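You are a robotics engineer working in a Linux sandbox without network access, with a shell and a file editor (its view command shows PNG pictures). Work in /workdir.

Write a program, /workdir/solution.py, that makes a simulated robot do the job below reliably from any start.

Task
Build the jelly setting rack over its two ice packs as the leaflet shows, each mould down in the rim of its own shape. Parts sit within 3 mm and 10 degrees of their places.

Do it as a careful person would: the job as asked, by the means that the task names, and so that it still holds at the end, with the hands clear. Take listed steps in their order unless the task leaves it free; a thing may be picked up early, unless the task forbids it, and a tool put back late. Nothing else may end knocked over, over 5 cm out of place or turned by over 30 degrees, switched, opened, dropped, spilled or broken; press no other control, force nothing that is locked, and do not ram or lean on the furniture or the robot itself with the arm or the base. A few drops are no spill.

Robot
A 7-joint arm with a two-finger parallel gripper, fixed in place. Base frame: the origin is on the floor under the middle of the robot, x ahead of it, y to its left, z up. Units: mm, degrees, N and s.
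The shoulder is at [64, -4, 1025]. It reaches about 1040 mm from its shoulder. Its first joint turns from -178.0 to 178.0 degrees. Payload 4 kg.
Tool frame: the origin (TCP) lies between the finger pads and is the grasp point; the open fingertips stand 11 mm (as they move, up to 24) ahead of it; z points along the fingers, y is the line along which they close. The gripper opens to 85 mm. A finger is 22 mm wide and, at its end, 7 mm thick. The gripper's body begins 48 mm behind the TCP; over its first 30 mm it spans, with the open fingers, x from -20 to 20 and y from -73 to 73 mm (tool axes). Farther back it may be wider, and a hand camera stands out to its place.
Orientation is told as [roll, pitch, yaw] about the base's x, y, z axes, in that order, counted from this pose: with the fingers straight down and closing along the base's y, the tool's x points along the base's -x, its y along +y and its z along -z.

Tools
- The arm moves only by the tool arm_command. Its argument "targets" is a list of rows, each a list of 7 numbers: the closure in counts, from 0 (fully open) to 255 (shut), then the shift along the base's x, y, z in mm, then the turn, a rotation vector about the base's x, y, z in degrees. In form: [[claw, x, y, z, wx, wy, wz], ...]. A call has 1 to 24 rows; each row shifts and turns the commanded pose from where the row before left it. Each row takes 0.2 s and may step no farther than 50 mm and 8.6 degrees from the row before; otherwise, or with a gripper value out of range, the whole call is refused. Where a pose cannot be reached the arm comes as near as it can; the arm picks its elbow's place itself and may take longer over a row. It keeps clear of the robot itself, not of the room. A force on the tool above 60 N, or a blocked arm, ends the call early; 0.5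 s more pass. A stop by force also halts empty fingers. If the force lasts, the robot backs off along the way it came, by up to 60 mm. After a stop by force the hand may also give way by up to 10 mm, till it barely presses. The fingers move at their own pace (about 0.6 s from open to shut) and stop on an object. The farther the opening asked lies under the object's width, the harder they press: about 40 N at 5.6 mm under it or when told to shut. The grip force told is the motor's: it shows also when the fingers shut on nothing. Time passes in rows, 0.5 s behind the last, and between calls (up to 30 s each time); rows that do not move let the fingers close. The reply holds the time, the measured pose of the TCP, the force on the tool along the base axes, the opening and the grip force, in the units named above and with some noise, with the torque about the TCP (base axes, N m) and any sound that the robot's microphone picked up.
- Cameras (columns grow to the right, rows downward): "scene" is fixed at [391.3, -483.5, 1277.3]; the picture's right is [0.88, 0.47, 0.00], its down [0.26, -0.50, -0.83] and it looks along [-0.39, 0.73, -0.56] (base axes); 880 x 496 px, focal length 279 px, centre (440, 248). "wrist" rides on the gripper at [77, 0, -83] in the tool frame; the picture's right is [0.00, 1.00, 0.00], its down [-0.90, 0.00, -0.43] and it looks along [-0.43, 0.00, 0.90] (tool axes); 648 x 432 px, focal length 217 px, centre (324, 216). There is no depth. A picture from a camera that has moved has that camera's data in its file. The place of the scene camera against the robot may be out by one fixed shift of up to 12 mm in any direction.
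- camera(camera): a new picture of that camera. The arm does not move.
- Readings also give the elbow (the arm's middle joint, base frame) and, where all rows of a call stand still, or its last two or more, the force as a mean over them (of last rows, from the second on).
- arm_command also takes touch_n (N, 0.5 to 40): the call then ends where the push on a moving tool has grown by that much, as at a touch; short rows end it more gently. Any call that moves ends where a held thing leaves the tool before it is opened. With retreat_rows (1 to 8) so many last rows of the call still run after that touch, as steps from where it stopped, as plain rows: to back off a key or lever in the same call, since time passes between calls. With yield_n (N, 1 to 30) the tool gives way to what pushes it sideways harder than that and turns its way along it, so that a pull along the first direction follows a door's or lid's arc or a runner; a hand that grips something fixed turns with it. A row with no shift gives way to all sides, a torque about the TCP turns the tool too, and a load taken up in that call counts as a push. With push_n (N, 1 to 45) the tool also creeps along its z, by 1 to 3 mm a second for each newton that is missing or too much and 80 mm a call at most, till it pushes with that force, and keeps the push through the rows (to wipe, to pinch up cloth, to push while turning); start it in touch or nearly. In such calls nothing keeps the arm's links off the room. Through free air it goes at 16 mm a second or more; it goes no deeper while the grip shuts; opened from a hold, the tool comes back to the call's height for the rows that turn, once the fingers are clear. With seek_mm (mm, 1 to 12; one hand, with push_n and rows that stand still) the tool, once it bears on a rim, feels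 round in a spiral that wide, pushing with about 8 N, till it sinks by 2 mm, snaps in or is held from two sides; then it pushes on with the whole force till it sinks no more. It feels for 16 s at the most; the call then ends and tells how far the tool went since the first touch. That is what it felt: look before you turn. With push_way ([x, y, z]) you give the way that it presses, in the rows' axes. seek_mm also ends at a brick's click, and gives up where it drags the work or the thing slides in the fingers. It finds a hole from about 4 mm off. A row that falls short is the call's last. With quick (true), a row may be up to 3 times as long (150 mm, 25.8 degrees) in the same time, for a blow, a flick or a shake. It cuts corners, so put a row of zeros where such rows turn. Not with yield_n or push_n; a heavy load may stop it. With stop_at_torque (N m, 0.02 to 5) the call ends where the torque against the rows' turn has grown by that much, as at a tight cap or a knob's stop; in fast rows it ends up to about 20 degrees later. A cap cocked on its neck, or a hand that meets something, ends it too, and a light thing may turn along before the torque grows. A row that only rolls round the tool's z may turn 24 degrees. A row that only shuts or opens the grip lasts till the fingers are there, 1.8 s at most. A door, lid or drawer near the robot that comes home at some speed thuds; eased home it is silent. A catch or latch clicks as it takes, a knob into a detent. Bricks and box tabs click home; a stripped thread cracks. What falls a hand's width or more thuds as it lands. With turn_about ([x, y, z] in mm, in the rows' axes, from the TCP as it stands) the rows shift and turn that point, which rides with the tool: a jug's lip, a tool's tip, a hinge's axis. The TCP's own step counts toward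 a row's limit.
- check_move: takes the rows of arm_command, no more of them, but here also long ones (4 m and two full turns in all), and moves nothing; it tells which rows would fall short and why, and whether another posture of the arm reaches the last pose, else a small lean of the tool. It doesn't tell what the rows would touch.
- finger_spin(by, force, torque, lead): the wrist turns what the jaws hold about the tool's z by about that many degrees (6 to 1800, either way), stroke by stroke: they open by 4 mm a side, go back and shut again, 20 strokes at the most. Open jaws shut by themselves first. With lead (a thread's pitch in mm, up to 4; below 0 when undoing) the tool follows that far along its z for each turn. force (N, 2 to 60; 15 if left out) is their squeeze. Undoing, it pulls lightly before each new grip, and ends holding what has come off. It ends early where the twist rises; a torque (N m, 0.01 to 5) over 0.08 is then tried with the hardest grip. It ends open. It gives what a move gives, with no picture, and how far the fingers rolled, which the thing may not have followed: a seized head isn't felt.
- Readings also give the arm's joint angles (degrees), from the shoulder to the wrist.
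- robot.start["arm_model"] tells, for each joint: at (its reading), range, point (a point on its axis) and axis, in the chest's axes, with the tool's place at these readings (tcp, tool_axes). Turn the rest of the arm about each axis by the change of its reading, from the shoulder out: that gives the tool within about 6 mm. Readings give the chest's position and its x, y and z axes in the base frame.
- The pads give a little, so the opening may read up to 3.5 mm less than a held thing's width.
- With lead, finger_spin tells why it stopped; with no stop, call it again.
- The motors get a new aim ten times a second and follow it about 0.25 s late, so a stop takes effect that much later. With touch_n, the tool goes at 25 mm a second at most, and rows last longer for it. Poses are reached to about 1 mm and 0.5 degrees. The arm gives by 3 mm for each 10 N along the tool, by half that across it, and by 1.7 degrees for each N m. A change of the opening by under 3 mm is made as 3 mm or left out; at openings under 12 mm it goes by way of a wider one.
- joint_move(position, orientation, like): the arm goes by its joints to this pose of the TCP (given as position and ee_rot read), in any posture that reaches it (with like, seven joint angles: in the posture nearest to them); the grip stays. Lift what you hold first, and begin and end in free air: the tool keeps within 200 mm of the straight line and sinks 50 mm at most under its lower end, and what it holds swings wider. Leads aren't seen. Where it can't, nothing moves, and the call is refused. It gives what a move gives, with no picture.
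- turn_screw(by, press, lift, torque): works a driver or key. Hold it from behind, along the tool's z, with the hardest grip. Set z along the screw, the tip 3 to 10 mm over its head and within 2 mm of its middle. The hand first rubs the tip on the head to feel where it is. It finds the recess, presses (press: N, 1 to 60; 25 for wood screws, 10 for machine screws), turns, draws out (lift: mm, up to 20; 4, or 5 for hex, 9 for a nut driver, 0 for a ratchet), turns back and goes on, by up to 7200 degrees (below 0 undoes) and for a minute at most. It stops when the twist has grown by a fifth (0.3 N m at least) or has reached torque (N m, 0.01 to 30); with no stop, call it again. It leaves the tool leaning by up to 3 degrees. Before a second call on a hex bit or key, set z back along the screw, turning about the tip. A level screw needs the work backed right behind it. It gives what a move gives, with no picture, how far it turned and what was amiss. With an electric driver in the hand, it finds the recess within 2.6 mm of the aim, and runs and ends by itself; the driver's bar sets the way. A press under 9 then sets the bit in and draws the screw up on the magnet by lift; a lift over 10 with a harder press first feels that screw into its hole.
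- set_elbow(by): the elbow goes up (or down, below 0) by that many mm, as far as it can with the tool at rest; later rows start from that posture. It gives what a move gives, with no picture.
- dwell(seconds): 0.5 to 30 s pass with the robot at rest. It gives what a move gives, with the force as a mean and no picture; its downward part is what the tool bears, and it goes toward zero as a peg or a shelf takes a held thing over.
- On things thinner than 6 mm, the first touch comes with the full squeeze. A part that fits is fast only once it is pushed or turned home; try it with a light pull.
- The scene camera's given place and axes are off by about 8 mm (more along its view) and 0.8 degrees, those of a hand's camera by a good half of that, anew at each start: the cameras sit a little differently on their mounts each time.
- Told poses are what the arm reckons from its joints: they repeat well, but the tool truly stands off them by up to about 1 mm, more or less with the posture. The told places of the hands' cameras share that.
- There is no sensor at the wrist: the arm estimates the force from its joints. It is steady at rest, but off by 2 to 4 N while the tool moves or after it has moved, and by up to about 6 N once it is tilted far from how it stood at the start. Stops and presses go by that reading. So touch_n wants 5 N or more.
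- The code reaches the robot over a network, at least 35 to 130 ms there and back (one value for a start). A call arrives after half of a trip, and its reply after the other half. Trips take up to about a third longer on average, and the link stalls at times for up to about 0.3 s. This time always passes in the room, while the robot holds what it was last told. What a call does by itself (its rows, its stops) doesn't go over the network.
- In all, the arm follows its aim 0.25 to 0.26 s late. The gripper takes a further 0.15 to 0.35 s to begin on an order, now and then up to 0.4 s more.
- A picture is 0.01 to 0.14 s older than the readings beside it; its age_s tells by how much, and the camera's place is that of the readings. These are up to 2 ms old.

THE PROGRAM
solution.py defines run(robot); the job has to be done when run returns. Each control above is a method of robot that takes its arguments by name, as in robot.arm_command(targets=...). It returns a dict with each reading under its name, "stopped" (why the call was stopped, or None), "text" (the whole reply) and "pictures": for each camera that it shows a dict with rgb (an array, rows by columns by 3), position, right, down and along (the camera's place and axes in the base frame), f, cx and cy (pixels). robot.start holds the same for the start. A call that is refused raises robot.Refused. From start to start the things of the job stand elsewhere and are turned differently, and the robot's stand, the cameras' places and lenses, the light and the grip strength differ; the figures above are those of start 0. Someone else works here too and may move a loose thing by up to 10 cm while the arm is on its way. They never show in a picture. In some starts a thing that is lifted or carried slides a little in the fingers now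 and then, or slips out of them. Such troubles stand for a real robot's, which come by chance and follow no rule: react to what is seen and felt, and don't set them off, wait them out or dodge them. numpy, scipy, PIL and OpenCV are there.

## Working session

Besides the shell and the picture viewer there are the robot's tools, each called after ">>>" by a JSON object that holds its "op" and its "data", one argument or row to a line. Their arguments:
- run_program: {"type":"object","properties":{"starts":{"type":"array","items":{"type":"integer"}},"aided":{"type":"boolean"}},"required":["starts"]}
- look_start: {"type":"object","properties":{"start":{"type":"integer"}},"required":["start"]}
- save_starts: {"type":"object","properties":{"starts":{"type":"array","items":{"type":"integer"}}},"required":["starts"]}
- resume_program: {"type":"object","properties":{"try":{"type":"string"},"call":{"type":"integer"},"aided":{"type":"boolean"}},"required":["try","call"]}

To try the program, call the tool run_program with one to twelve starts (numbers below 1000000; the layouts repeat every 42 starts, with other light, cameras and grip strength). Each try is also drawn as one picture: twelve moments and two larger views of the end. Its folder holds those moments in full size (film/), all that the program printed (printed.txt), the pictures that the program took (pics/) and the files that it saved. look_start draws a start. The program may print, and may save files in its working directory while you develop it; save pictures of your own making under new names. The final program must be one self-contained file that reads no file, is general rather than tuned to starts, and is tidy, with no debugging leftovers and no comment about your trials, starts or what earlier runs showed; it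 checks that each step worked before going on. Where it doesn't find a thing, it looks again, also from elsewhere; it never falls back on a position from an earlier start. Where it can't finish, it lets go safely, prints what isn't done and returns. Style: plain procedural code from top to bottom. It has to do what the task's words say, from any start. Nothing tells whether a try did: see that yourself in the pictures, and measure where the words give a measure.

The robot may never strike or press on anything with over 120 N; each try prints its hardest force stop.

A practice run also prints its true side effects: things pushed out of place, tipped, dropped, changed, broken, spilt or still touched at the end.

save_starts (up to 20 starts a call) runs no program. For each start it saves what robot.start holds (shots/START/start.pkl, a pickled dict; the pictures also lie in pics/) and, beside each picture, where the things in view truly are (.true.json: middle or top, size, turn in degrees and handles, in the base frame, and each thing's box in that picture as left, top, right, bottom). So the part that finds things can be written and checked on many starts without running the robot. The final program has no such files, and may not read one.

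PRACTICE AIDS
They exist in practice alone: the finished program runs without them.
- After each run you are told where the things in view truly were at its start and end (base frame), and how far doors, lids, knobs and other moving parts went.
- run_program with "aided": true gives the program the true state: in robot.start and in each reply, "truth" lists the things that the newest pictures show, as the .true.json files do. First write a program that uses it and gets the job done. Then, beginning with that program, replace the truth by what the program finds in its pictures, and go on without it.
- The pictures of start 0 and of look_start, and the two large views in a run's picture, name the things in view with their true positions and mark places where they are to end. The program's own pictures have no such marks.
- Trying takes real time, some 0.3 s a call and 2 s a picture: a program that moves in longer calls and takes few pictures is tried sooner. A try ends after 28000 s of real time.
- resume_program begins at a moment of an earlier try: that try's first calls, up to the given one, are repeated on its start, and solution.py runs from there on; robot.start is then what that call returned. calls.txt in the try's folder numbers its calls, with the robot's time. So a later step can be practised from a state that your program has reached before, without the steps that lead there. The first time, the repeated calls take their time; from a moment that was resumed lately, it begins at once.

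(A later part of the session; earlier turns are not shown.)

View /workdir/view/a.png

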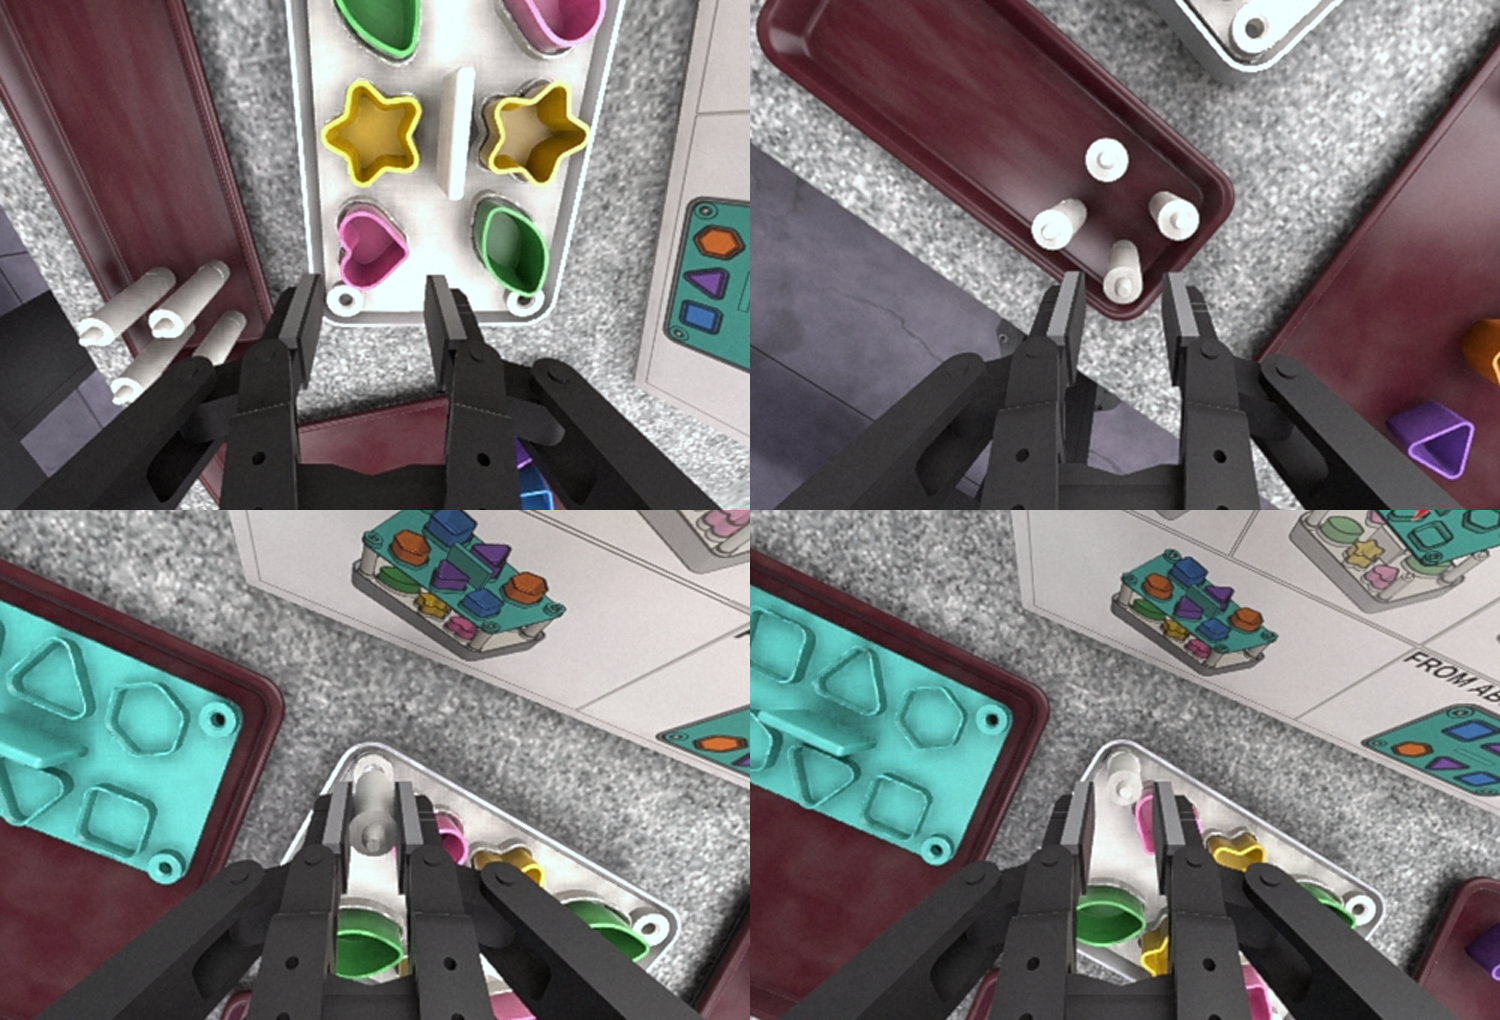

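```bash
cd /workdir && ls && wc -l src/* && cat src/1_parts.py src/2_vision.py
```

```text
build.sh
cal0.py
cal6.pkl
cal_all.pkl
dev_tail.py
geo.py
lib0.py
m0.py
m1.py
m2.py
m3.py
mont.py
off.py
outl.pkl
pics
runs
shapes.pkl
shots
show.py
solution.py
src
start0
stock.pkl
t1.py
t2.py
t3.py
t4.py
t5.py
t6.py
tops.pkl
view
x_survey.py
  280 src/1_parts.py
  321 src/2_vision.py
  145 src/3_motion.py
   69 src/4_plan.py
  253 src/5_steps.py
 1068 total
"""Builds the jelly setting rack in its ice pan.

The order is the leaflet's: two ice packs, the white deck, its six moulds, four posts, the teal
deck, its six moulds. Every part is found, followed in the hand and checked in its place by
fitting its edges to pictures of the wrist camera. Lengths are in mm, angles in degrees. A pose is
a 4 x 4 matrix; a part's origin is the middle of its underside.
"""
from itertools import product

import cv2
import numpy as np
from scipy.interpolate import CubicSpline
from scipy.ndimage import maximum_filter1d
from scipy.optimize import least_squares
from scipy.spatial.transform import Rotation

# ---------------------------------------------------------------- the kit

# The middle line of each mould's lip: its symmetry, and its radii over half of one sector.
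LIPS = {
    "heart": (1, [11.9, 12.2, 13.3, 15.2, 16.9, 18.4, 19.6, 20.7, 21.5, 22.0, 22.4, 22.5, 22.3, 21.8, 21.0, 20.1,
                  19.1, 18.1, 17.1, 16.4, 15.8, 15.3, 15.1, 14.9, 15.0, 15.2, 15.7, 16.4, 17.4, 18.2, 18.5]),
    "star": (5, [23.0, 22.7, 21.9, 20.4, 18.9, 17.6, 16.6, 15.9, 15.6]),
    "leaf": (2, [27.3, 26.9, 25.4, 23.7, 22.3, 21.0, 20.0, 19.1, 18.3, 17.6, 17.0, 16.5, 16.1, 15.8, 15.5, 15.3,
                 15.2, 15.1, 15.1]),
    "square": (4, [17.9, 18.0, 18.2, 18.7, 19.4, 20.3, 21.5, 22.7, 23.1]),
    "triangle": (3, [22.9, 22.6, 21.7, 19.9, 18.4, 17.2, 16.3, 15.5, 15.0, 14.6, 14.3, 14.1, 14.1]),
    "hexagon": (6, [20.8, 20.6, 20.0, 19.4, 19.1, 18.9, 18.8]),
}
# The rims of a deck as (shape, x, y, turn); each has a twin half a turn round the deck's middle.
RIMS = {
    "white deck": [("star", 0, 37.2, 90), ("leaf", 58, 37, 30), ("heart", -58, 38.3, 90)],
    "teal deck": [("triangle", 0, 37.1, 90), ("hexagon", 58, 37, 90), ("square", -58, 37, 0)],
}
SMALL = [*LIPS, "post"]
SOCKETS = [(98, 55), (-98, 55), (98, -55), (-98, -55)]
POCKETS = [(42, 0), (-42, 0)]
TRAY_FLOOR, PAN_FLOOR, LEDGE, PLATE, SOCKET, RIM, MOULD, POST, PEG = 3, 3, 28, 3, 10, 8, 24, 50, 8
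COUNT = {"pan": 1, "white deck": 1, "teal deck": 1, "pack": 2, **{shape: 2 for shape in LIPS}, "post": 4}
FOLD = {"pan": 2, "pack": 2, "white deck": 2, "teal deck": 2, "post": 12, **{k: v[0] for k, v in LIPS.items()}}
HUE = {"heart": 330, "star": 48, "leaf": 130, "square": 212, "triangle": 272, "hexagon": 24,
       "pack": 208, "teal deck": 172}
GREY = np.array([1, 1, 1]) / 3
TONE = {"pack": np.array([-0.7, 0, 0.7]), "teal deck": np.array([-0.7, 0.7, 0])}
# Over a part's underside: the height of the grip, and the least height of the fingertips.
HOLD = {"pack": (15, 5), "post": (40, 24), **{deck: (25, 13) for deck in RIMS}, **{shape: (22, 10.5) for shape in LIPS}}
# The directions in which the jaws may close on a part, each with its drawback.
JAWS = {"pack": {0: 0}, "post": {0: 0}, "white deck": {90: 0}, "teal deck": {90: 0}, "square": {0: 0},
        "hexagon": {30: 0}, "triangle": {0: 0}, "star": {0: 0}, "heart": {0: 0, 90: 0.6, 135: 0.4, -135: 0.4},
        "leaf": {90: 0, 78: 2.5, 102: 2.5, 0: 4}}

# ---------------------------------------------------------------- the robot

SHOULDER = np.array([60, 0, 1024.7])
WRIST_TO_TCP, ARM_REACH, ARM_FOLDED = 309.5, 731, 285
CAMERA_IN_TOOL, CAMERA_SLANT = np.array([77, 0, -83]), 25.5
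OPEN = 85
COUNTER_GUESS, WORKPLACE = 740, ([320, -330], [850, 800])
# The places of the camera over the counter for a survey: x, y, heading, lean.
SURVEY = [(480, -150, -70, 8), (640, -110, 0, 25), (470, 80, 75, 12), (630, 170, -35, 20),
          (470, 320, 115, 5), (620, 400, 15, 28), (470, 590, -20, 10), (640, 620, 60, 25)]
CONVINCING = 0.45
# How far a part may be off, along and about three axes, as it stands or as it hangs in the jaws.
STANDING, TIPPED = np.array([5, 5, 0.7, 0.1, 0.1, 8]), np.array([5, 5, 4, 8, 8, 8])
FIRM, SLID = np.array([0.7, 1, 0.7, 0.3, 0.5, 1]), np.array([4, 1, 4, 2, 10, 5])
HOVER, HEADROOM = 40, 16

state = {}


class Setback(Exception):
    """A step did not go as it should; the text tells how."""


# ---------------------------------------------------------------- poses and outlines

def pose(x=0, y=0, z=0, yaw=0):
    return frame([x, y, z], Rotation.from_euler("z", yaw, degrees=True).as_matrix())


def frame(position, axes):
    result = np.eye(4)
    result[:3, :3], result[:3, 3] = axes, position
    return result


def tool_pose(position, heading, lean, roll=0):
    """The camera's side faces `heading`; with a positive lean the fingers point that way too."""
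    return frame(position, Rotation.from_euler("ZYX", [heading, -lean, 180 + roll], degrees=True).as_matrix())


def tool_angles(tool):
    heading, pitch, roll = Rotation.from_matrix(tool[:3, :3]).as_euler("ZYX", degrees=True)
    return np.array([heading, -pitch, wrap(roll - 180)])


def apply(where, points):
    return np.asarray(points) @ where[:3, :3].T + where[:3, 3]


def raised(where, height):
    return pose(z=height) @ where


def wrap(angle, period=360):
    return (angle + period / 2) % period - period / 2


def yaw_of(where):
    return np.degrees(np.arctan2(where[1, 0], where[0, 0]))


def tilt_of(where):
    return np.degrees(np.arccos(np.clip(where[2, 2], -1, 1)))


def turn_between(a, b):
    """The rotation vector, in the base's axes, that takes pose a to pose b."""
    return Rotation.from_matrix(b[:3, :3] @ a[:3, :3].T).as_rotvec(degrees=True)


def apart(a, b):
    return np.linalg.norm(a[:2, 3] - b[:2, 3])


def unit(vectors):
    return vectors / np.maximum(np.linalg.norm(vectors, axis=-1, keepdims=True), 1e-9)


def circle(radius, count=24, at=(0, 0)):
    """Outlines are pairs of points and outward normals in the plane."""
    angles = np.arange(count) * 2 * np.pi / count
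    normals = np.c_[np.cos(angles), np.sin(angles)]
    return normals * radius + at, normals


def rectangle(half_x, half_y, corner, spacing=4, at=(0, 0)):
    """The four straight sides, without the corners."""
    points, normals = [], []
    for sign in (1, -1):
        for x in np.linspace(corner - half_x, half_x - corner, max(2, int(2 * (half_x - corner) / spacing))):
            points.append([x, sign * half_y])
            normals.append([0, sign])
        for y in np.linspace(corner - half_y, half_y - corner, max(2, int(2 * (half_y - corner) / spacing))):
            points.append([sign * half_x, y])
            normals.append([sign, 0])
    return np.array(points) + at, np.array(normals, float)


def lip(shape, offset, count=60, at=(0, 0), turn=0):
    fold, radii = LIPS[shape]
    radii = np.r_[radii, radii[-2::-1]]
    radius = CubicSpline(np.linspace(0, 2 * np.pi / fold, len(radii)), radii, bc_type="periodic")
    angles = np.arange(count) * 2 * np.pi / count
    out = np.c_[np.cos(angles), np.sin(angles)]
    normals = unit(out * radius(angles)[:, None] - out[:, ::-1] * [-1, 1] * radius(angles, 1)[:, None])
    spin = pose(yaw=turn)[:2, :2]
    return (out * radius(angles)[:, None] + offset * normals) @ spin.T + at, normals @ spin.T


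def rims_of(deck):
    return [(shape, side * x, side * y, turn + 90 - 90 * side) for shape, x, y, turn in RIMS[deck] for side in (1, -1)]


def at_height(points, height):
    return np.c_[points, np.full(len(points), height)]


# ---------------------------------------------------------------- what the parts look like

def edge(outline, height, tone=None, facing=(-2, 2), line=False):
    """Edge points. Across them `tone` falls outward (None: any change of colour), or is high on a
    thin line. They show within a range of `facing`: -1 is toward the camera, 1 away from it."""
    points, normals = outline
    count = len(points)
    return {"points": at_height(points, height), "normals": at_height(normals, 0),
            "tone": np.tile(np.zeros(3) if tone is None else tone, (count, 1)),
            "facing": np.tile(facing, (count, 1)), "line": np.full(count, line)}


def edges_of(kind):
    tone, near, far = TONE.get(kind, GREY), (-2, 0), (0, 2)
    if kind in LIPS:
        parts = [edge(lip(kind, -1), MOULD, -GREY), edge(lip(kind, 1), MOULD, GREY, (-2, -0.15)),
                 edge(lip(kind, 1), MOULD, None, (-0.15, 2)), edge(lip(kind, -1.1), 2, None, (-2, -0.15))]
    elif kind == "pack":
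        parts = [edge(rectangle(25, 37.5, 5, 2.5), 16.7, tone, far), edge(rectangle(25, 37.5, 5, 2.5), 3.7, tone, near)]
        parts += [edge(rectangle(15.7, 2.6, 1.5, 4, (0, y)), 20, -GREY) for y in (-18.7, 0, 18.7)]
    elif kind == "post":
        parts = [edge(circle(9, 40), POST, GREY, far), edge(circle(9, 40), POST, None, near),
                 edge(circle(9, 40), 0, None, (-2, -0.06)), edge(circle(2.2, 10), POST + PEG, GREY),
                 edge(circle(3.8, 16), POST, -GREY, (-2, -0.2))]
    elif kind == "pan":
        parts = [edge(rectangle(116, 73.5, 20), 38, GREY, line=True), edge(rectangle(114.9, 72.4, 20), 38, -GREY)]
        parts += [edge(rectangle(8.6, 59.8, 2, 3, (x, 0)), LEDGE, GREY) for x in (99, -99)]
    else:
        parts = [edge(rectangle(110, 67.5, 24), PLATE, tone, far), edge(rectangle(110, 67.5, 24), 1, tone, near)]
        parts += [edge(circle(11, 20, at), SOCKET, GREY) for at in SOCKETS]
        parts += [edge(circle(4.5, 14, at), SOCKET - 1, -GREY) for at in SOCKETS]
        parts += [edge(lip(shape, 2.8, 30, (x, y), turn), PLATE + RIM, GREY, line=True)
                  for shape, x, y, turn in rims_of(kind)]
    return {key: np.concatenate([part[key] for part in parts]) for key in parts[0]}


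def solids_of(kind):
    """A part as upright prisms: (outline points, underside, top)."""
    if kind in LIPS:
        return [(lip(kind, 1)[0], 0, MOULD)]
    if kind == "pack":
        return [(rectangle(25, 37.5, 0)[0], 0, 20)]
    if kind == "post":
        return [(circle(9)[0], 0, POST), (circle(4, 8)[0], -PEG, POST + PEG)]
    if kind == "pan":
        return [(rectangle(117, 74.5, 0)[0], 0, 38)] + \
               [(rectangle(9, 60, 0, at=(x, 0))[0], 0, LEDGE) for x in (99, -99)]
    return [(rectangle(110, 67.5, 0)[0], 0, PLATE), (rectangle(28, 4, 0, 2)[0], 0, 36)] + \
           [(circle(11, at=at)[0], 0, SOCKET) for at in SOCKETS] + \
           [(lip(shape, 3.5, 40, (x, y), turn)[0], 0, PLATE + RIM) for shape, x, y, turn in rims_of(kind)]


def skin_of(kind):
    """Points on the walls of a part's prisms."""
    return np.vstack([at_height(points, z) for points, low, top in solids_of(kind)
                      for z in np.linspace(low, top, int((top - low) / 5) + 2)])


EDGES = {kind: edges_of(kind) for kind in COUNT}
SOLIDS = {kind: solids_of(kind) for kind in COUNT}
SKIN = {kind: skin_of(kind) for kind in COUNT}
BULK = {kind: np.array([[[*outline.min(0), low], [*outline.max(0), top]] for outline, low, top in SOLIDS[kind][:2]])
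        for kind in COUNT}


def fingertip(opening):
    """How far the fingertips stand ahead of the TCP."""
    return np.sqrt(57.15 ** 2 - (opening / 2 - 5.3) ** 2) - 32.9


def hand_boxes(opening):
    """The hand as boxes (low corner, high corner) in the tool frame; the camera's comes last."""
    half, tip = opening / 2, fingertip(opening)
    boxes = []
    for low, high in (([-11, half, tip - 16], [11, half + 7.5, tip]),
                      ([-11, half, tip - 38], [11, half + 13, tip - 16]),
                      ([-19, half, -48], [19, half + 26, tip - 38])):
        boxes += [(low, high), ([low[0], -high[1], low[2]], [high[0], -low[1], high[2]])]
    boxes += [([-20, -73, -78], [20, 73, -48]), ([-42, -48, -200], [42, 48, -75]), ([40, -46, -115], [100, 46, -68])]
    return np.array(boxes, float)



# ---------------------------------------------------------------- where the parts are

def base_of(thing, tool=None):
    """A thing's pose is kept relative to what it is "on": nothing, another thing, or the hand."""
    if thing["on"] == "hand":
        return state["tool"] if tool is None else tool
    return np.eye(4) if thing["on"] is None else pose_of(thing["on"])


def pose_of(thing, tool=None):
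    return base_of(thing, tool) @ thing["pose"]


def set_pose(thing, where):
    thing["pose"] = np.linalg.inv(base_of(thing)) @ where


def hand_over(thing, carrier):
    where = pose_of(thing)
    thing["on"] = carrier
    set_pose(thing, where)


def things_of(kind):
    return [thing for thing in state["things"] if thing["kind"] == kind]


def held():
    return next((thing for thing in state["things"] if thing["on"] == "hand"), None)

# ---------------------------------------------------------------- pictures

def told_camera(picture):
    left, _, right = np.linalg.svd(np.stack([picture["right"], picture["down"], picture["along"]], 1))
    return frame(picture["position"], left @ right)


def look():
    """A picture of the wrist camera, with the camera's corrected place."""
    picture = state["robot"].camera(camera="wrist")["pictures"]["wrist"]
    told = told_camera(picture)
    return {"rgb": np.asarray(picture["rgb"], np.float32) / 255 * state["balance"], "told": told,
            "camera": told @ state["mount"], "f": picture["f"],
            "centre": np.array([picture["cx"], picture["cy"]]) - 0.5,
            "tool": state["tool"], "opening": state["opening"]}


def project(view, points):
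    local = (points - view["camera"][:3, 3]) @ view["camera"][:3, :3]
    return local[..., :2] / np.maximum(local[..., 2:], 1) * view["f"] + view["centre"]


def rays(view, pixels):
    flat = (pixels - view["centre"]) / view["f"]
    return np.concatenate([flat, np.ones_like(flat[..., :1])], -1) @ view["camera"][:3, :3].T


def on_plane(view, pixels, height):
    eye, ways = view["camera"][:3, 3], rays(view, pixels)
    return eye + ways * (height - eye[2]) / ways[..., 2:]


def sample(image, pixels):
    return cv2.remap(image, pixels.astype(np.float32), None, cv2.INTER_LINEAR)


def behind_boxes(view, points, where, boxes):
    """Which points are hidden by boxes given in the frame `where`."""
    back = np.linalg.inv(where)
    eye = apply(back, view["camera"][:3, 3])
    ways = apply(back, points) - eye + 1e-9
    ends = (boxes[:, :, None] - eye) / ways
    enter, leave = ends.min(1).max(-1), ends.max(1).min(-1)
    return ((enter < leave) & (enter < 0.98) & (leave > 0)).any(0)


def in_sight(view, points, owner):
    """Which points of a part lie in the picture and are hidden neither by the hand nor by another part."""
    pixels = project(view, points)
    seen = ((pixels > 4) & (pixels < np.array(view["rgb"].shape[1::-1]) - 5)).all(1)
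    seen &= ~behind_boxes(view, points, view["tool"], hand_boxes(view["opening"])[:-1])
    for thing in state["things"]:
        if thing is not owner and thing["kind"] != "pan":
            seen &= ~behind_boxes(view, points, pose_of(thing, view["tool"]), BULK[thing["kind"]])
< truncated lines 376-385 >
...ening"])[:-1])
        trust = (~hidden * np.clip(-4 * ways[:, 2] - 2, 0, 1)).reshape(pixels.shape[:2]).astype(np.float32)
        view["trust"] = cv2.resize(cv2.erode(trust, np.ones((3, 3)), borderValue=0), (columns, rows))
    return view["trust"]


def from_above(view, low, high, cell, height):
    """The picture and its trust laid onto a level plane, in cells from `low` to `high`."""
    lens = np.array([[view["f"], 0, view["centre"][0]], [0, view["f"], view["centre"][1]], [0, 0, 1]])
    plane = np.array([[cell, 0, low[0]], [0, cell, low[1]], [0, 0, height], [0, 0, 1]])
    warp = lens @ np.linalg.inv(view["camera"])[:3] @ plane
    size = [int(count) for count in (np.asarray(high) - low) / cell]
    rgb, trust = (cv2.warpPerspective(image, warp, size, flags=cv2.INTER_LINEAR | cv2.WARP_INVERSE_MAP)
                  for image in (view["rgb"], trust_of(view)))
    return rgb, trust * (warp[2, 0] * np.arange(size[0]) + warp[2, 1] * np.arange(size[1])[:, None] + warp[2, 2] > 0)


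def colour_mask(kind, rgb):
    """Which pixels have the colour of this kind of part."""
    hue, saturation, value = np.moveaxis(cv2.cvtColor(rgb.astype(np.float32), cv2.COLOR_RGB2HSV), -1, 0)
    if kind in HUE:
        return (abs(wrap(hue - HUE[kind])) < 17) & (saturation > 0.3) & (value > 0.08)
    return (saturation < 0.22) & (value > 0.12)


# ---------------------------------------------------------------- the camera's true place

def texture_matches(views, reach):
    """Spots of the speckled counter that show in two pictures: (picture, picture, pixel, pixel)."""
    eyes = np.array([view["camera"][:2, 3] for view in views])
    low, high, half, maps = eyes.min(0) - 260, eyes.max(0) + 260, 17, []
    for view in views:
        rgb, trust = from_above(view, low, high, 1, state["counter"])
        grey, saturation = cv2.cvtColor(rgb, cv2.COLOR_RGB2GRAY), cv2.cvtColor(rgb, cv2.COLOR_RGB2HSV)[..., 1]
        coarse = cv2.blur(grey, (15, 15))
        fine = cv2.GaussianBlur(grey, (0, 0), 1) - coarse
        grain = cv2.medianBlur(cv2.convertScaleAbs(fine / (coarse + 0.05), alpha=2000), 15)
        usable = (trust > 0.5) & (cv2.blur(saturation, (5, 5)) < 0.3) & (grain > 16)
        maps.append((fine, cv2.erode(usable.astype(np.uint8), np.ones((2 * half + 1, 2 * half + 1)))))
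    matches, border = [], half + reach + 1
    for i, j in zip(*np.triu_indices(len(views), 1)):
        spots = np.argwhere((maps[i][1] & maps[j][1])[border:-border:16, border:-border:16]) * 16 + border
        for row, column in spots[::len(spots) // 40 + 1]:
            patch = maps[i][0][row - half:row + half + 1, column - half:column + half + 1]
            around = maps[j][0][row - border:row + border + 1, column - border:column + border + 1]
            score = cv2.matchTemplate(around, patch, cv2.TM_CCOEFF_NORMED)
            r, c = np.array(np.unravel_index(score[1:-1, 1:-1].argmax(), (2 * reach + 1, 2 * reach + 1))) + 1
            if score[r, c] > 0.65:
                shift = np.array([c + peak_offset(*score[r, c - 1:c + 2]), r + peak_offset(*score[r - 1:r + 2, c])])
                spot = np.r_[low + [column, row], state["counter"]]
                matches.append([i, j, *project(views[i], spot), *project(views[j], spot + [*(shift - reach - 1), 0])])
    return np.array(matches).reshape(-1, 6)


def peak_offset(before, peak, after):
    return np.clip((before - after) / np.minimum(2 * (before - 2 * peak + after), -1e-9), -0.5, 0.5)


def small_move(values):
    return frame(values[:3], Rotation.from_rotvec(values[3:], degrees=True).as_matrix())


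def calibrate(views):
    """Finds the camera's seat on its mount, the counter's height and the colour cast."""
    spread = np.r_[[8] * 3, [0.5] * 3, 5, np.tile([0.3] * 3 + [0.03] * 3, len(views))]
    values = np.zeros(len(spread))

    def misfit(trial):
        gaps = np.zeros((len(matches), 2))
        for k, view in enumerate(views):
            view["camera"] = view["told"] @ small_move(trial[:6]) @ small_move(trial[7 + 6 * k:13 + 6 * k])
            for end, sign in ((0, 1), (1, -1)):
                mine = matches[:, end] == k
                spots = on_plane(view, matches[mine, 2 + 2 * end:4 + 2 * end], COUNTER_GUESS + trial[6])
                gaps[mine] += sign * spots[:, :2]
        return gaps.ravel()

    for reach, tolerances in ((22, (5, 2, 0.7, 0.3)), (4, (0.5, 0.25, 0.25))):
        matches = texture_matches(views, reach)
        if len(matches) < 40:
            raise Setback("the counter shows too little texture to calibrate the camera")
        for tolerance in tolerances:
            weight = 1 / np.sqrt(1 + (misfit(values) / tolerance) ** 2) / tolerance / 1.5
            values = least_squares(lambda trial: np.r_[misfit(trial) * weight, trial / spread], values, max_nfev=3).x
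        state["mount"], state["counter"] = small_move(values[:6]), COUNTER_GUESS + values[6]
        error = np.median(abs(misfit(values)))
    if error > 0.4:
        raise Setback("the camera's pictures do not agree with each other")
    colour = np.median([views[int(i)]["rgb"][int(v) - 4:int(v) + 5, int(u) - 4:int(u) + 5].mean((0, 1))
                        for i, _, u, v, _, _ in matches], 0)
    state["balance"] = (colour.mean() / colour).astype(np.float32)
    for view in views:
        view["rgb"] *= state["balance"]


# ---------------------------------------------------------------- fitting parts to pictures

def visible_edges(view, thing, where):
    """The edge points of a part that the camera can see if the part stands at `where`."""
    edges = EDGES[thing["kind"]]
    points, normals = apply(where, edges["points"]), edges["normals"] @ where[:3, :3].T
    facing = (unit(points - view["camera"][:3, 3]) * normals).sum(1)
    keep = (edges["facing"][:, 0] < facing) & (facing <= edges["facing"][:, 1]) & in_sight(view, points, thing)
    if thing["kind"] in LIPS and isinstance(thing.get("on"), dict):
        keep &= edges["points"][:, 2] > RIM
    return {key: values[keep] for key, values in edges.items()}


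def edge_strength(view, edges, where, offsets):
    """Where the edge points fall in the picture, the way across them, and how much the picture
    looks like such an edge at these offsets (pixels) along that way."""
    points, normals = apply(where, edges["points"]), edges["normals"] @ where[:3, :3].T
    pixels = project(view, points)
    along = unit(project(view, points + 0.1 * np.cross(normals, where[:3, 2])) - pixels)
    across = along[:, ::-1] * [1, -1]
    across *= np.sign((across * (project(view, points + 0.1 * normals) - pixels)).sum(1))[:, None]

    def colour(shift):
        spots = pixels[:, None] + across[:, None] * (offsets + shift)[None, :, None]
        return (sample(view["rgb"], spots + 0.6 * along[:, None]) + sample(view["rgb"], spots - 0.6 * along[:, None])) / 2

    inner, outer, tone = colour(-0.8), colour(0.8), edges["tone"][:, None]
    strength = np.where(edges["tone"].any(1)[:, None], ((inner - outer) * tone).sum(2),
                        np.linalg.norm(inner - outer, axis=2) / 1.7)
    if edges["line"].any():
        middle = colour(0)
        drops = np.stack([((middle - colour(shift)) * tone).sum(2) for shift in (-2, 2)])
        strength = np.where(edges["line"][:, None], np.minimum(drops.mean(0), 3 * drops.min(0)), strength)
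    return pixels, across, strength / ((inner + outer).mean((1, 2))[:, None] / 2 + 0.15)


def agreement(view, edges, where):
    """For each edge point, up to 1: how well the picture shows it. Chance gives about 0."""
    strength = edge_strength(view, edges, where, np.zeros(1))[2][:, 0]
    return np.tanh((strength - 0.03 * ~edges["tone"].any(1)) / 0.04)


def fit(thing, views, start, spread, axes=np.eye(3)):
    """Moves a part from `start` onto its edges in the pictures. `spread` tells how far it may be
    off along and about the given axes."""
    middle = apply(start, [0, 0, SKIN[thing["kind"]][:, 2].max() * 0.7])
    about, values, where = frame(middle, axes), np.zeros(6), start
    seen = [(view, visible_edges(view, thing, start)) for view in views]
    seen = [(view, edges) for view, edges in seen if len(edges["points"]) >= 12]

    def moved(trial):
        return about @ small_move(trial) @ np.linalg.inv(about) @ start

    for reach in (3, 2.5, 2, 1.5, 1.5) if thing["kind"] in SMALL else (8, 6, 4, 3, 2, 1.5, 1.5):
        normal, pull = np.diag(1 / np.square(spread)), -values / np.square(spread)
        offsets = np.arange(-reach - 0.5, reach + 0.6, 0.5)
        for view, edges in seen:
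            pixels, across, strength = edge_strength(view, edges, where, offsets)
            core, rows = strength[:, 1:-1], np.arange(len(pixels))
            peaks = core * (core >= strength[:, :-2]) * (core > strength[:, 2:])
            best = (peaks * np.exp(-0.7 * (offsets[1:-1] / reach) ** 2)).argmax(1)
            gap = offsets[best + 1] + 0.5 * peak_offset(*(strength[rows, best + k] for k in range(3)))
            weight = np.tanh(np.maximum(peaks[rows, best] - 0.008, 0) / 0.05) / (1 + (3 * gap / reach) ** 2)
            weight *= 4 * min(1, 60 / len(gap))
            slopes = np.stack([((project(view, apply(moved(values + 0.01 * step), edges["points"])) - pixels)
                                * across).sum(1) / 0.01 for step in np.eye(6)], 1)
            normal += slopes.T @ (slopes * weight[:, None])
            pull += slopes.T @ (weight * gap)
        values = values + np.linalg.solve(normal, pull)
        where = moved(values)
    return where, np.concatenate([np.zeros(6)] + [agreement(view, edges, where) for view, edges in seen]).mean()


def has_colour(thing, views, where):
    kind = thing["kind"]
    outline, _, top = SOLIDS[kind][0]
    points = apply(where, at_height(0.7 * outline, top))
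    votes = np.concatenate([colour_mask(kind, sample(view["rgb"], project(view, points)[None]))[0]
                            [in_sight(view, points, thing)] for view in views])
    return len(votes) > 5 and votes.mean() > 0.6


def candidates(kind, views, low, high, height, yaws):
    """Level poses within a region at which the pictures show the edges of this kind of part."""
    edges, cell = EDGES[kind], 1 if kind in SMALL else 2
    use = ((edges["facing"][:, 1] > 0) | (edges["points"][:, 2] == POST) & ~edges["tone"].any(1)) & ~edges["line"]
    points, normals, tone = edges["points"][use], edges["normals"][use, :2], TONE.get(kind, GREY)
    signs = np.where(edges["tone"][use].any(1), np.sign(edges["tone"][use] @ tone), 1)
    half = int(np.linalg.norm(points[:, :2], axis=1).max() / cell) + 2
    low, high, slopes = np.array(low) - half * cell, np.array(high) + half * cell, {}
    for z in np.unique(points[:, 2]):
        total, weight = 0, 0.3
        for view in views:
            rgb, trust = from_above(view, low, high, cell, height + z)
            flat = cv2.GaussianBlur(cv2.transform(rgb, tone[None]), (0, 0), 0.8)
            slope = [cv2.Sobel(flat, -1, *way, scale=-1 / 8) for way in ((1, 0), (0, 1))]
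            total = total + np.array(slope) * (trust / (cv2.magnitude(*slope) + 0.02))
            weight = weight + trust
        slopes[z] = cv2.merge(list(total / weight))
    scores = []
    for yaw in yaws:
        spin, score = pose(yaw=yaw)[:2, :2], 0
        cells = np.rint(points[:, :2] @ spin.T / cell).astype(int) + half
        for z, slope in slopes.items():
            kernel, mine = np.zeros((2 * half + 1, 2 * half + 1, 2), np.float32), points[:, 2] == z
            np.add.at(kernel, (cells[mine, 1], cells[mine, 0]), (normals @ spin.T * signs[:, None])[mine])
            score = score + cv2.matchTemplate(slope, kernel, cv2.TM_CCORR) / len(points)
        scores.append(score)
    best, best_yaw = np.max(scores, 0), np.asarray(yaws)[np.argmax(scores, 0)]
    peaks = np.argwhere((best > 0.12) & (best >= cv2.dilate(best, np.ones((13, 13)))))
    peaks = sorted(peaks, key=lambda peak: -best[tuple(peak)])[:3 * COUNT[kind] + 2]
    return [(best[tuple(peak)], pose(*(low + (peak[::-1] + half) * cell), height, best_yaw[tuple(peak)]))
            for peak in peaks]


def taken(thing, where):
    """Whether what seems to be this part at `where` is rather a part that is known already."""
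    for other in state["things"]:
        offset = abs(apply(np.linalg.inv(pose_of(other)), where[:3, 3]))
        if other is not thing and other["kind"] == thing["kind"] and (offset < BULK[other["kind"]][0, 1] * 1.3).all():
            return True
        if thing["kind"] == "post" and other["kind"] in RIMS and (offset < [135, 92, 25]).all():
            return True
    return False


def find(thing, views, low, high, height):
    """The upright poses in a region that pass as this part, the most convincing first."""
    kind, found = thing["kind"], []
    yaws = [0] if kind == "post" else np.arange(0, 360 / FOLD[kind], 8 if kind in LIPS else 4)
    for score, start in candidates(kind, views, low, high, height, yaws):
        where, quality = fit(thing, views, start, STANDING)
        if quality > CONVINCING and has_colour(thing, views, where) and not taken(thing, where):
            found.append((score * quality, where))
    return [where for _, where in sorted(found, key=lambda entry: -entry[0])]


def refit(thing, views, spread=STANDING):
    """The pose of a part that is about where it was believed to be, or None if it is not there."""
    start = pose_of(thing)
    nearby = candidates(thing["kind"], views, start[:2, 3] - 8, start[:2, 3] + 8, start[2, 3],
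                        yaw_of(start) + np.arange(-8, 9, 4))
    fits = [fit(thing, views, where, spread) for where in [start] + [where for _, where in nearby[:2]]]
    where, quality = max(fits, key=lambda entry: entry[1])
    print("    refit", thing["kind"], sp(start), "->", sp(where), "q %.2f" % quality, [v.get("n") for v in views])  #DBG
    return where if quality > CONVINCING * 0.7 and has_colour(thing, views, where) else None


def refit_held(thing, view):
    """Measures how a part sits in the jaws; a slide is believed only if the picture clearly shows it."""
    start, axes = pose_of(thing), state["tool"][:3, :3]
    grip = state["tool"] @ pose(z=fingertip(state["opening"]) - 10)
    where, quality = fit(thing, [view], start, FIRM, axes)
    shifts = np.random.default_rng(0).normal(0, SLID * [1, 0.5, 1, 0.3, 1, 0.6], (30, 6)) * np.linspace(0, 1.2, 30)[:, None]
    slid, better = max((fit(thing, [view], grip @ small_move(shift) @ np.linalg.inv(grip) @ start, SLID, axes)
                        for shift in shifts), key=lambda entry: entry[1])
    print("    held", thing["kind"], "firm", rel(start, where), "q %.2f" % quality, "slid", rel(start, slid), "q %.2f" % better, view.get("n"))  #DBG
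    if better > quality + 0.08:
        where, quality = slid, better
    if quality < CONVINCING * 0.6:
        raise Setback(f"the {thing['kind']} does not show between the fingers as it should")
    set_pose(thing, where)
```

```bash
cd /workdir && cat src/3_motion.py src/4_plan.py
```

```text
# ---------------------------------------------------------------- moving

def note(reply):
    axes = Rotation.from_euler("xyz", reply["ee_rot"], degrees=True).as_matrix() @ np.diag([-1, 1, -1])
    state.update(tool=frame(reply["position"], axes), opening=reply["gripper_width"])
    state["joints"] = reply["joint angles"]  #DBG
    if reply.get("stopped") or "sound" in reply.get("text", ""): print("    REPLY", reply["time"], reply["stopped"], reply["contact_force"], reply["gripper_width"], [l for l in reply["text"].split("\n") if "sound" in l])  #DBG
    return reply


def follow(poses, step=40, **options):
    """Takes the tool through these poses and tells whether it was stopped on the way."""
    rows, last, owed = [], state["tool"], np.zeros(6)
    for goal in poses:
        change = np.r_[goal[:3, 3] - last[:3, 3], turn_between(last, goal)]
        count = int(max(np.linalg.norm(change[:3]) / step, np.linalg.norm(change[3:]) / 7.5)) + 1
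        for _ in range(count):
            owed += change / count
            rows.append([state["claw"], *owed.round(1).tolist()])
            owed -= rows[-1][1:]
        last = goal
    for first in range(0, len(rows), 24):
        if note(state["robot"].arm_command(targets=rows[first:first + 24], **options))["stopped"]:
            return True
    return False


def aim_fingers(opening):
    state["claw"] = int(np.clip(round(255 * (1 - opening / OPEN)), 0, 255))


def set_fingers(opening):
    aim_fingers(opening)
    note(state["robot"].arm_command(targets=[[state["claw"], 0, 0, 0, 0, 0, 0]]))


def wrist_of(tool):
    """The wrist joint as seen from the shoulder."""
    return tool[:3, 3] - WRIST_TO_TCP * tool[:3, 2] - SHOULDER


def bearing(tool):
    return np.degrees(np.arctan2(tool[1, 3] - SHOULDER[1], tool[0, 3] - SHOULDER[0]))


def twist_of(tool):
    """About the angle of the arm's last joint."""
    return wrap(tool_angles(tool)[0] - bearing(tool))


def within_reach(tool):
    wrist = wrist_of(tool)
    reach = np.linalg.norm(wrist)
    return pose(*unit(wrist[:2]) * (np.clip(reach, ARM_FOLDED, ARM_REACH + 2) - reach)) @ tool


def way_to(goal):
    """Poses from the tool's to the goal that stay in reach and never wind the wrist through its stop."""
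    start = state["tool"]
    first, last = (np.r_[tool[:3, 3], twist_of(tool), tool_angles(tool)[1:]] for tool in (start, goal))
    count = int(max(np.linalg.norm((last - first)[:3]) / 30, abs(last - first)[3:].max() / 6)) + 2
    poses = []
    for x, y, z, twist, lean, roll in np.linspace(first, last, count):
        poses.append(within_reach(tool_pose([x, y, z], bearing(pose(x, y)) + twist, lean, roll)))
    return [start, *poses[1:-1], goal]


def camera_over(spot, heading, lean):
    """The tool's pose that puts the wrist camera at this spot."""
    tool = tool_pose(spot, heading, lean)
    tool[:3, 3] -= tool[:3, :3] @ CAMERA_IN_TOOL
    return tool


def height_map():
    """The height of what stands on the counter, widened by a margin, in cells of 5 mm."""
    heights = np.full((400, 300), state["counter"] + 20, np.float32)
    for thing in state["things"]:
        for outline, low, top in SOLIDS[thing["kind"]] if thing["on"] != "hand" else []:
            points = apply(pose_of(thing), np.r_[at_height(outline, low), at_height(outline, top)])
            layer = np.zeros_like(heights)
            cv2.fillConvexPoly(layer, cv2.convexHull(map_cells(points)), points[:, 2].max())
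            heights = np.maximum(heights, layer)
    return cv2.dilate(heights, np.ones((7, 7)))


def map_cells(points):
    return np.clip(np.rint(points[:, :2] / 5 + [0, 200]), 0, [299, 399]).astype(np.int32)


def rises_needed(poses):
    """How far each pose of the tool must be raised for the hand and its load to pass over everything."""
    steps = np.stack(np.meshgrid([0, 0.5, 1], np.linspace(0, 1, 7), [0, 0.5, 1]), -1).reshape(-1, 3)
    boxes = np.r_[hand_boxes(state["opening"]), hand_boxes(OPEN * (1 - state["claw"] / 255))]
    body = np.vstack([low + (high - low) * steps for low, high in boxes])
    if held():
        body = np.r_[body, apply(held()["pose"], SKIN[held()["kind"]])]
    heights, rises = height_map(), []
    for tool in poses:
        points = apply(tool, body)
        columns, rows = map_cells(points).T
        rises.append(max(0, (heights[rows, columns] + HEADROOM - points[:, 2]).max()))
    return np.array(rises)


def travel(goal):
    """Straight up, over whatever stands in between, and straight down to the goal."""
    poses = way_to(goal)
    if apart(state["tool"], goal) > 8 or np.linalg.norm(turn_between(state["tool"], goal)) > 8:
        levels = maximum_filter1d([tool[2, 3] for tool in poses] + rises_needed(poses), 3)
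        levels = np.minimum(np.maximum.accumulate(levels), np.maximum.accumulate(levels[::-1])[::-1])
        poses = [within_reach(raised(tool, level - tool[2, 3])) for tool, level in zip(poses, levels)]
        poses = [poses[0], *poses, poses[-1], goal]
    if follow(poses):
        raise Setback("the hand was stopped on its way")
    miss = np.linalg.norm(state["tool"][:3, 3] - goal[:3, 3])
    print("    travel", goal[:3, 3].round(1), tool_angles(goal).round(0), "reach %.0f miss %.1f" % (np.linalg.norm(wrist_of(goal)), miss), state.get("joints"))  #DBG
    if miss > 6:
        raise Setback("the arm fell short of its goal")


def settle(goal):
    """Corrects the tool's pose until it is as near to the goal as the arm can tell."""
    for _ in range(3):
        if np.linalg.norm(state["tool"][:3, 3] - goal[:3, 3]) < 0.6 and np.linalg.norm(turn_between(state["tool"], goal)) < 0.4:
            return
        if follow([goal], 10):
            raise Setback("the hand was stopped on its way")


def lower(goal):
    """Goes down gently to the goal or to a touch, and tells how much of the way is left."""
    follow([goal], 2.5, touch_n=7)
    return state["tool"][2, 3] - goal[2, 3]


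def lift(height):
    if follow([raised(state["tool"], 12), raised(state["tool"], height)], 12):
        raise Setback("the hand was stopped on its way up")


def look_from(tool):
    travel(raised(tool, rises_needed([tool])[0]))
    return look()


# ---------------------------------------------------------------- planning a grip

def grip_on(kind, direction, side, lean):
    """The tool's pose in a part's own frame, and the part's width between the jaws."""
    outline = SOLIDS[kind][1 if kind in RIMS else 0][0]
    along = outline @ pose(yaw=direction)[:2, 0]
    contacts = [np.average(outline, 0, np.exp(-abs(along - end) / 0.3)) for end in (along.min(), along.max())]
    (height, floor), slant = HOLD[kind], np.radians(lean)
    depth = min(16, (height - floor - 11 * abs(np.sin(slant))) / np.cos(slant))
    tool = tool_pose([*np.mean(contacts, 0), height], direction + 90 * side, lean)
    return tool @ pose(z=depth - fingertip(np.ptp(along))), np.ptp(along)


def obstacles(near, apart_from):
    points = np.vstack([apply(pose_of(thing), SKIN[thing["kind"]]) for thing in state["things"] if thing is not apart_from])
    return points[(np.linalg.norm(points[:, :2] - near[:2, 3], axis=1) < 150) & (points[:, 2] > near[2, 3])]


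def room_for(tool, opening, points):
    """The gap between the hand and the nearest of these points."""
    local, boxes = apply(np.linalg.inv(tool), points), hand_boxes(opening)
    gaps = np.maximum(np.maximum(boxes[:, :1] - local, local - boxes[:, 1:]), 0)
    return np.sqrt(np.square(gaps).sum(2).min(initial=400))


def strain(tool, opening, points):
    """How ill a pose of the tool suits the arm and the room around it; infinite if it can't be taken."""
    reaches = [np.linalg.norm(wrist_of(raised(tool, height))) for height in (0, HOVER)]
    outward = tool[:2, 2] @ unit(tool[:2, 3] - SHOULDER[:2])
    if max(reaches) > ARM_REACH or min(reaches) < ARM_FOLDED or abs(twist_of(tool)) > 155 or outward < -0.35:
        return np.inf
    gap = room_for(tool, opening, points)
    if gap < 0.7:
        return np.inf
    return (max(0, 4 - gap) ** 2 / 2 + max(0, max(reaches) - 712) / 10 + max(0, 330 - min(reaches)) / 40
            + (twist_of(tool) / 140) ** 4 + max(0, -outward))


def turns_of(kind):
    return [pose(yaw=yaw) for yaw in np.arange(0, 360, 360 / FOLD[kind])]


def best_setting(kind, grip, width, seat, points):
    """The strain and the tool's pose for setting a part, held with this grip, into its seat."""
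    tools = [seat @ turn @ grip for turn in turns_of(kind)]
    return min(((strain(tool, width + 5, points) + off_course(tool), tool) for tool in tools), key=lambda entry: entry[0])


def off_course(tool):
    return np.linalg.norm(turn_between(state["tool"], tool)) / 300


def best_plan(things, seat):
    """The best way to take one of these parts, which are alike, so that it can be set into the seat."""
    kind, best = things[0]["kind"], {"cost": np.inf}
    around = [obstacles(pose_of(thing), thing) for thing in things]
    at_seat = [obstacles(seat, thing) for thing in things]
    for (direction, drawback), side, lean in product(JAWS[kind].items(), (1, -1), range(0, 41, 5)):
        grip, width = grip_on(kind, direction, side, lean)
        for thing, points, seat_points in zip(things, around, at_seat):
            base = drawback + (lean / 30) ** 2 + best_setting(kind, grip, width, seat, seat_points)[0]
            for turn, (slack, drawback_of_slack) in product(turns_of(kind) if base < best["cost"] else [], ((14, 0), (8, 1))):
                tool = pose_of(thing) @ turn @ grip
                cost = base + drawback_of_slack + strain(tool, width + slack, points) + off_course(tool)
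                if cost < best["cost"]:
                    best = {"cost": cost, "thing": thing, "tool": tool, "width": width, "opening": width + slack}
    return best if "thing" in best else None
```

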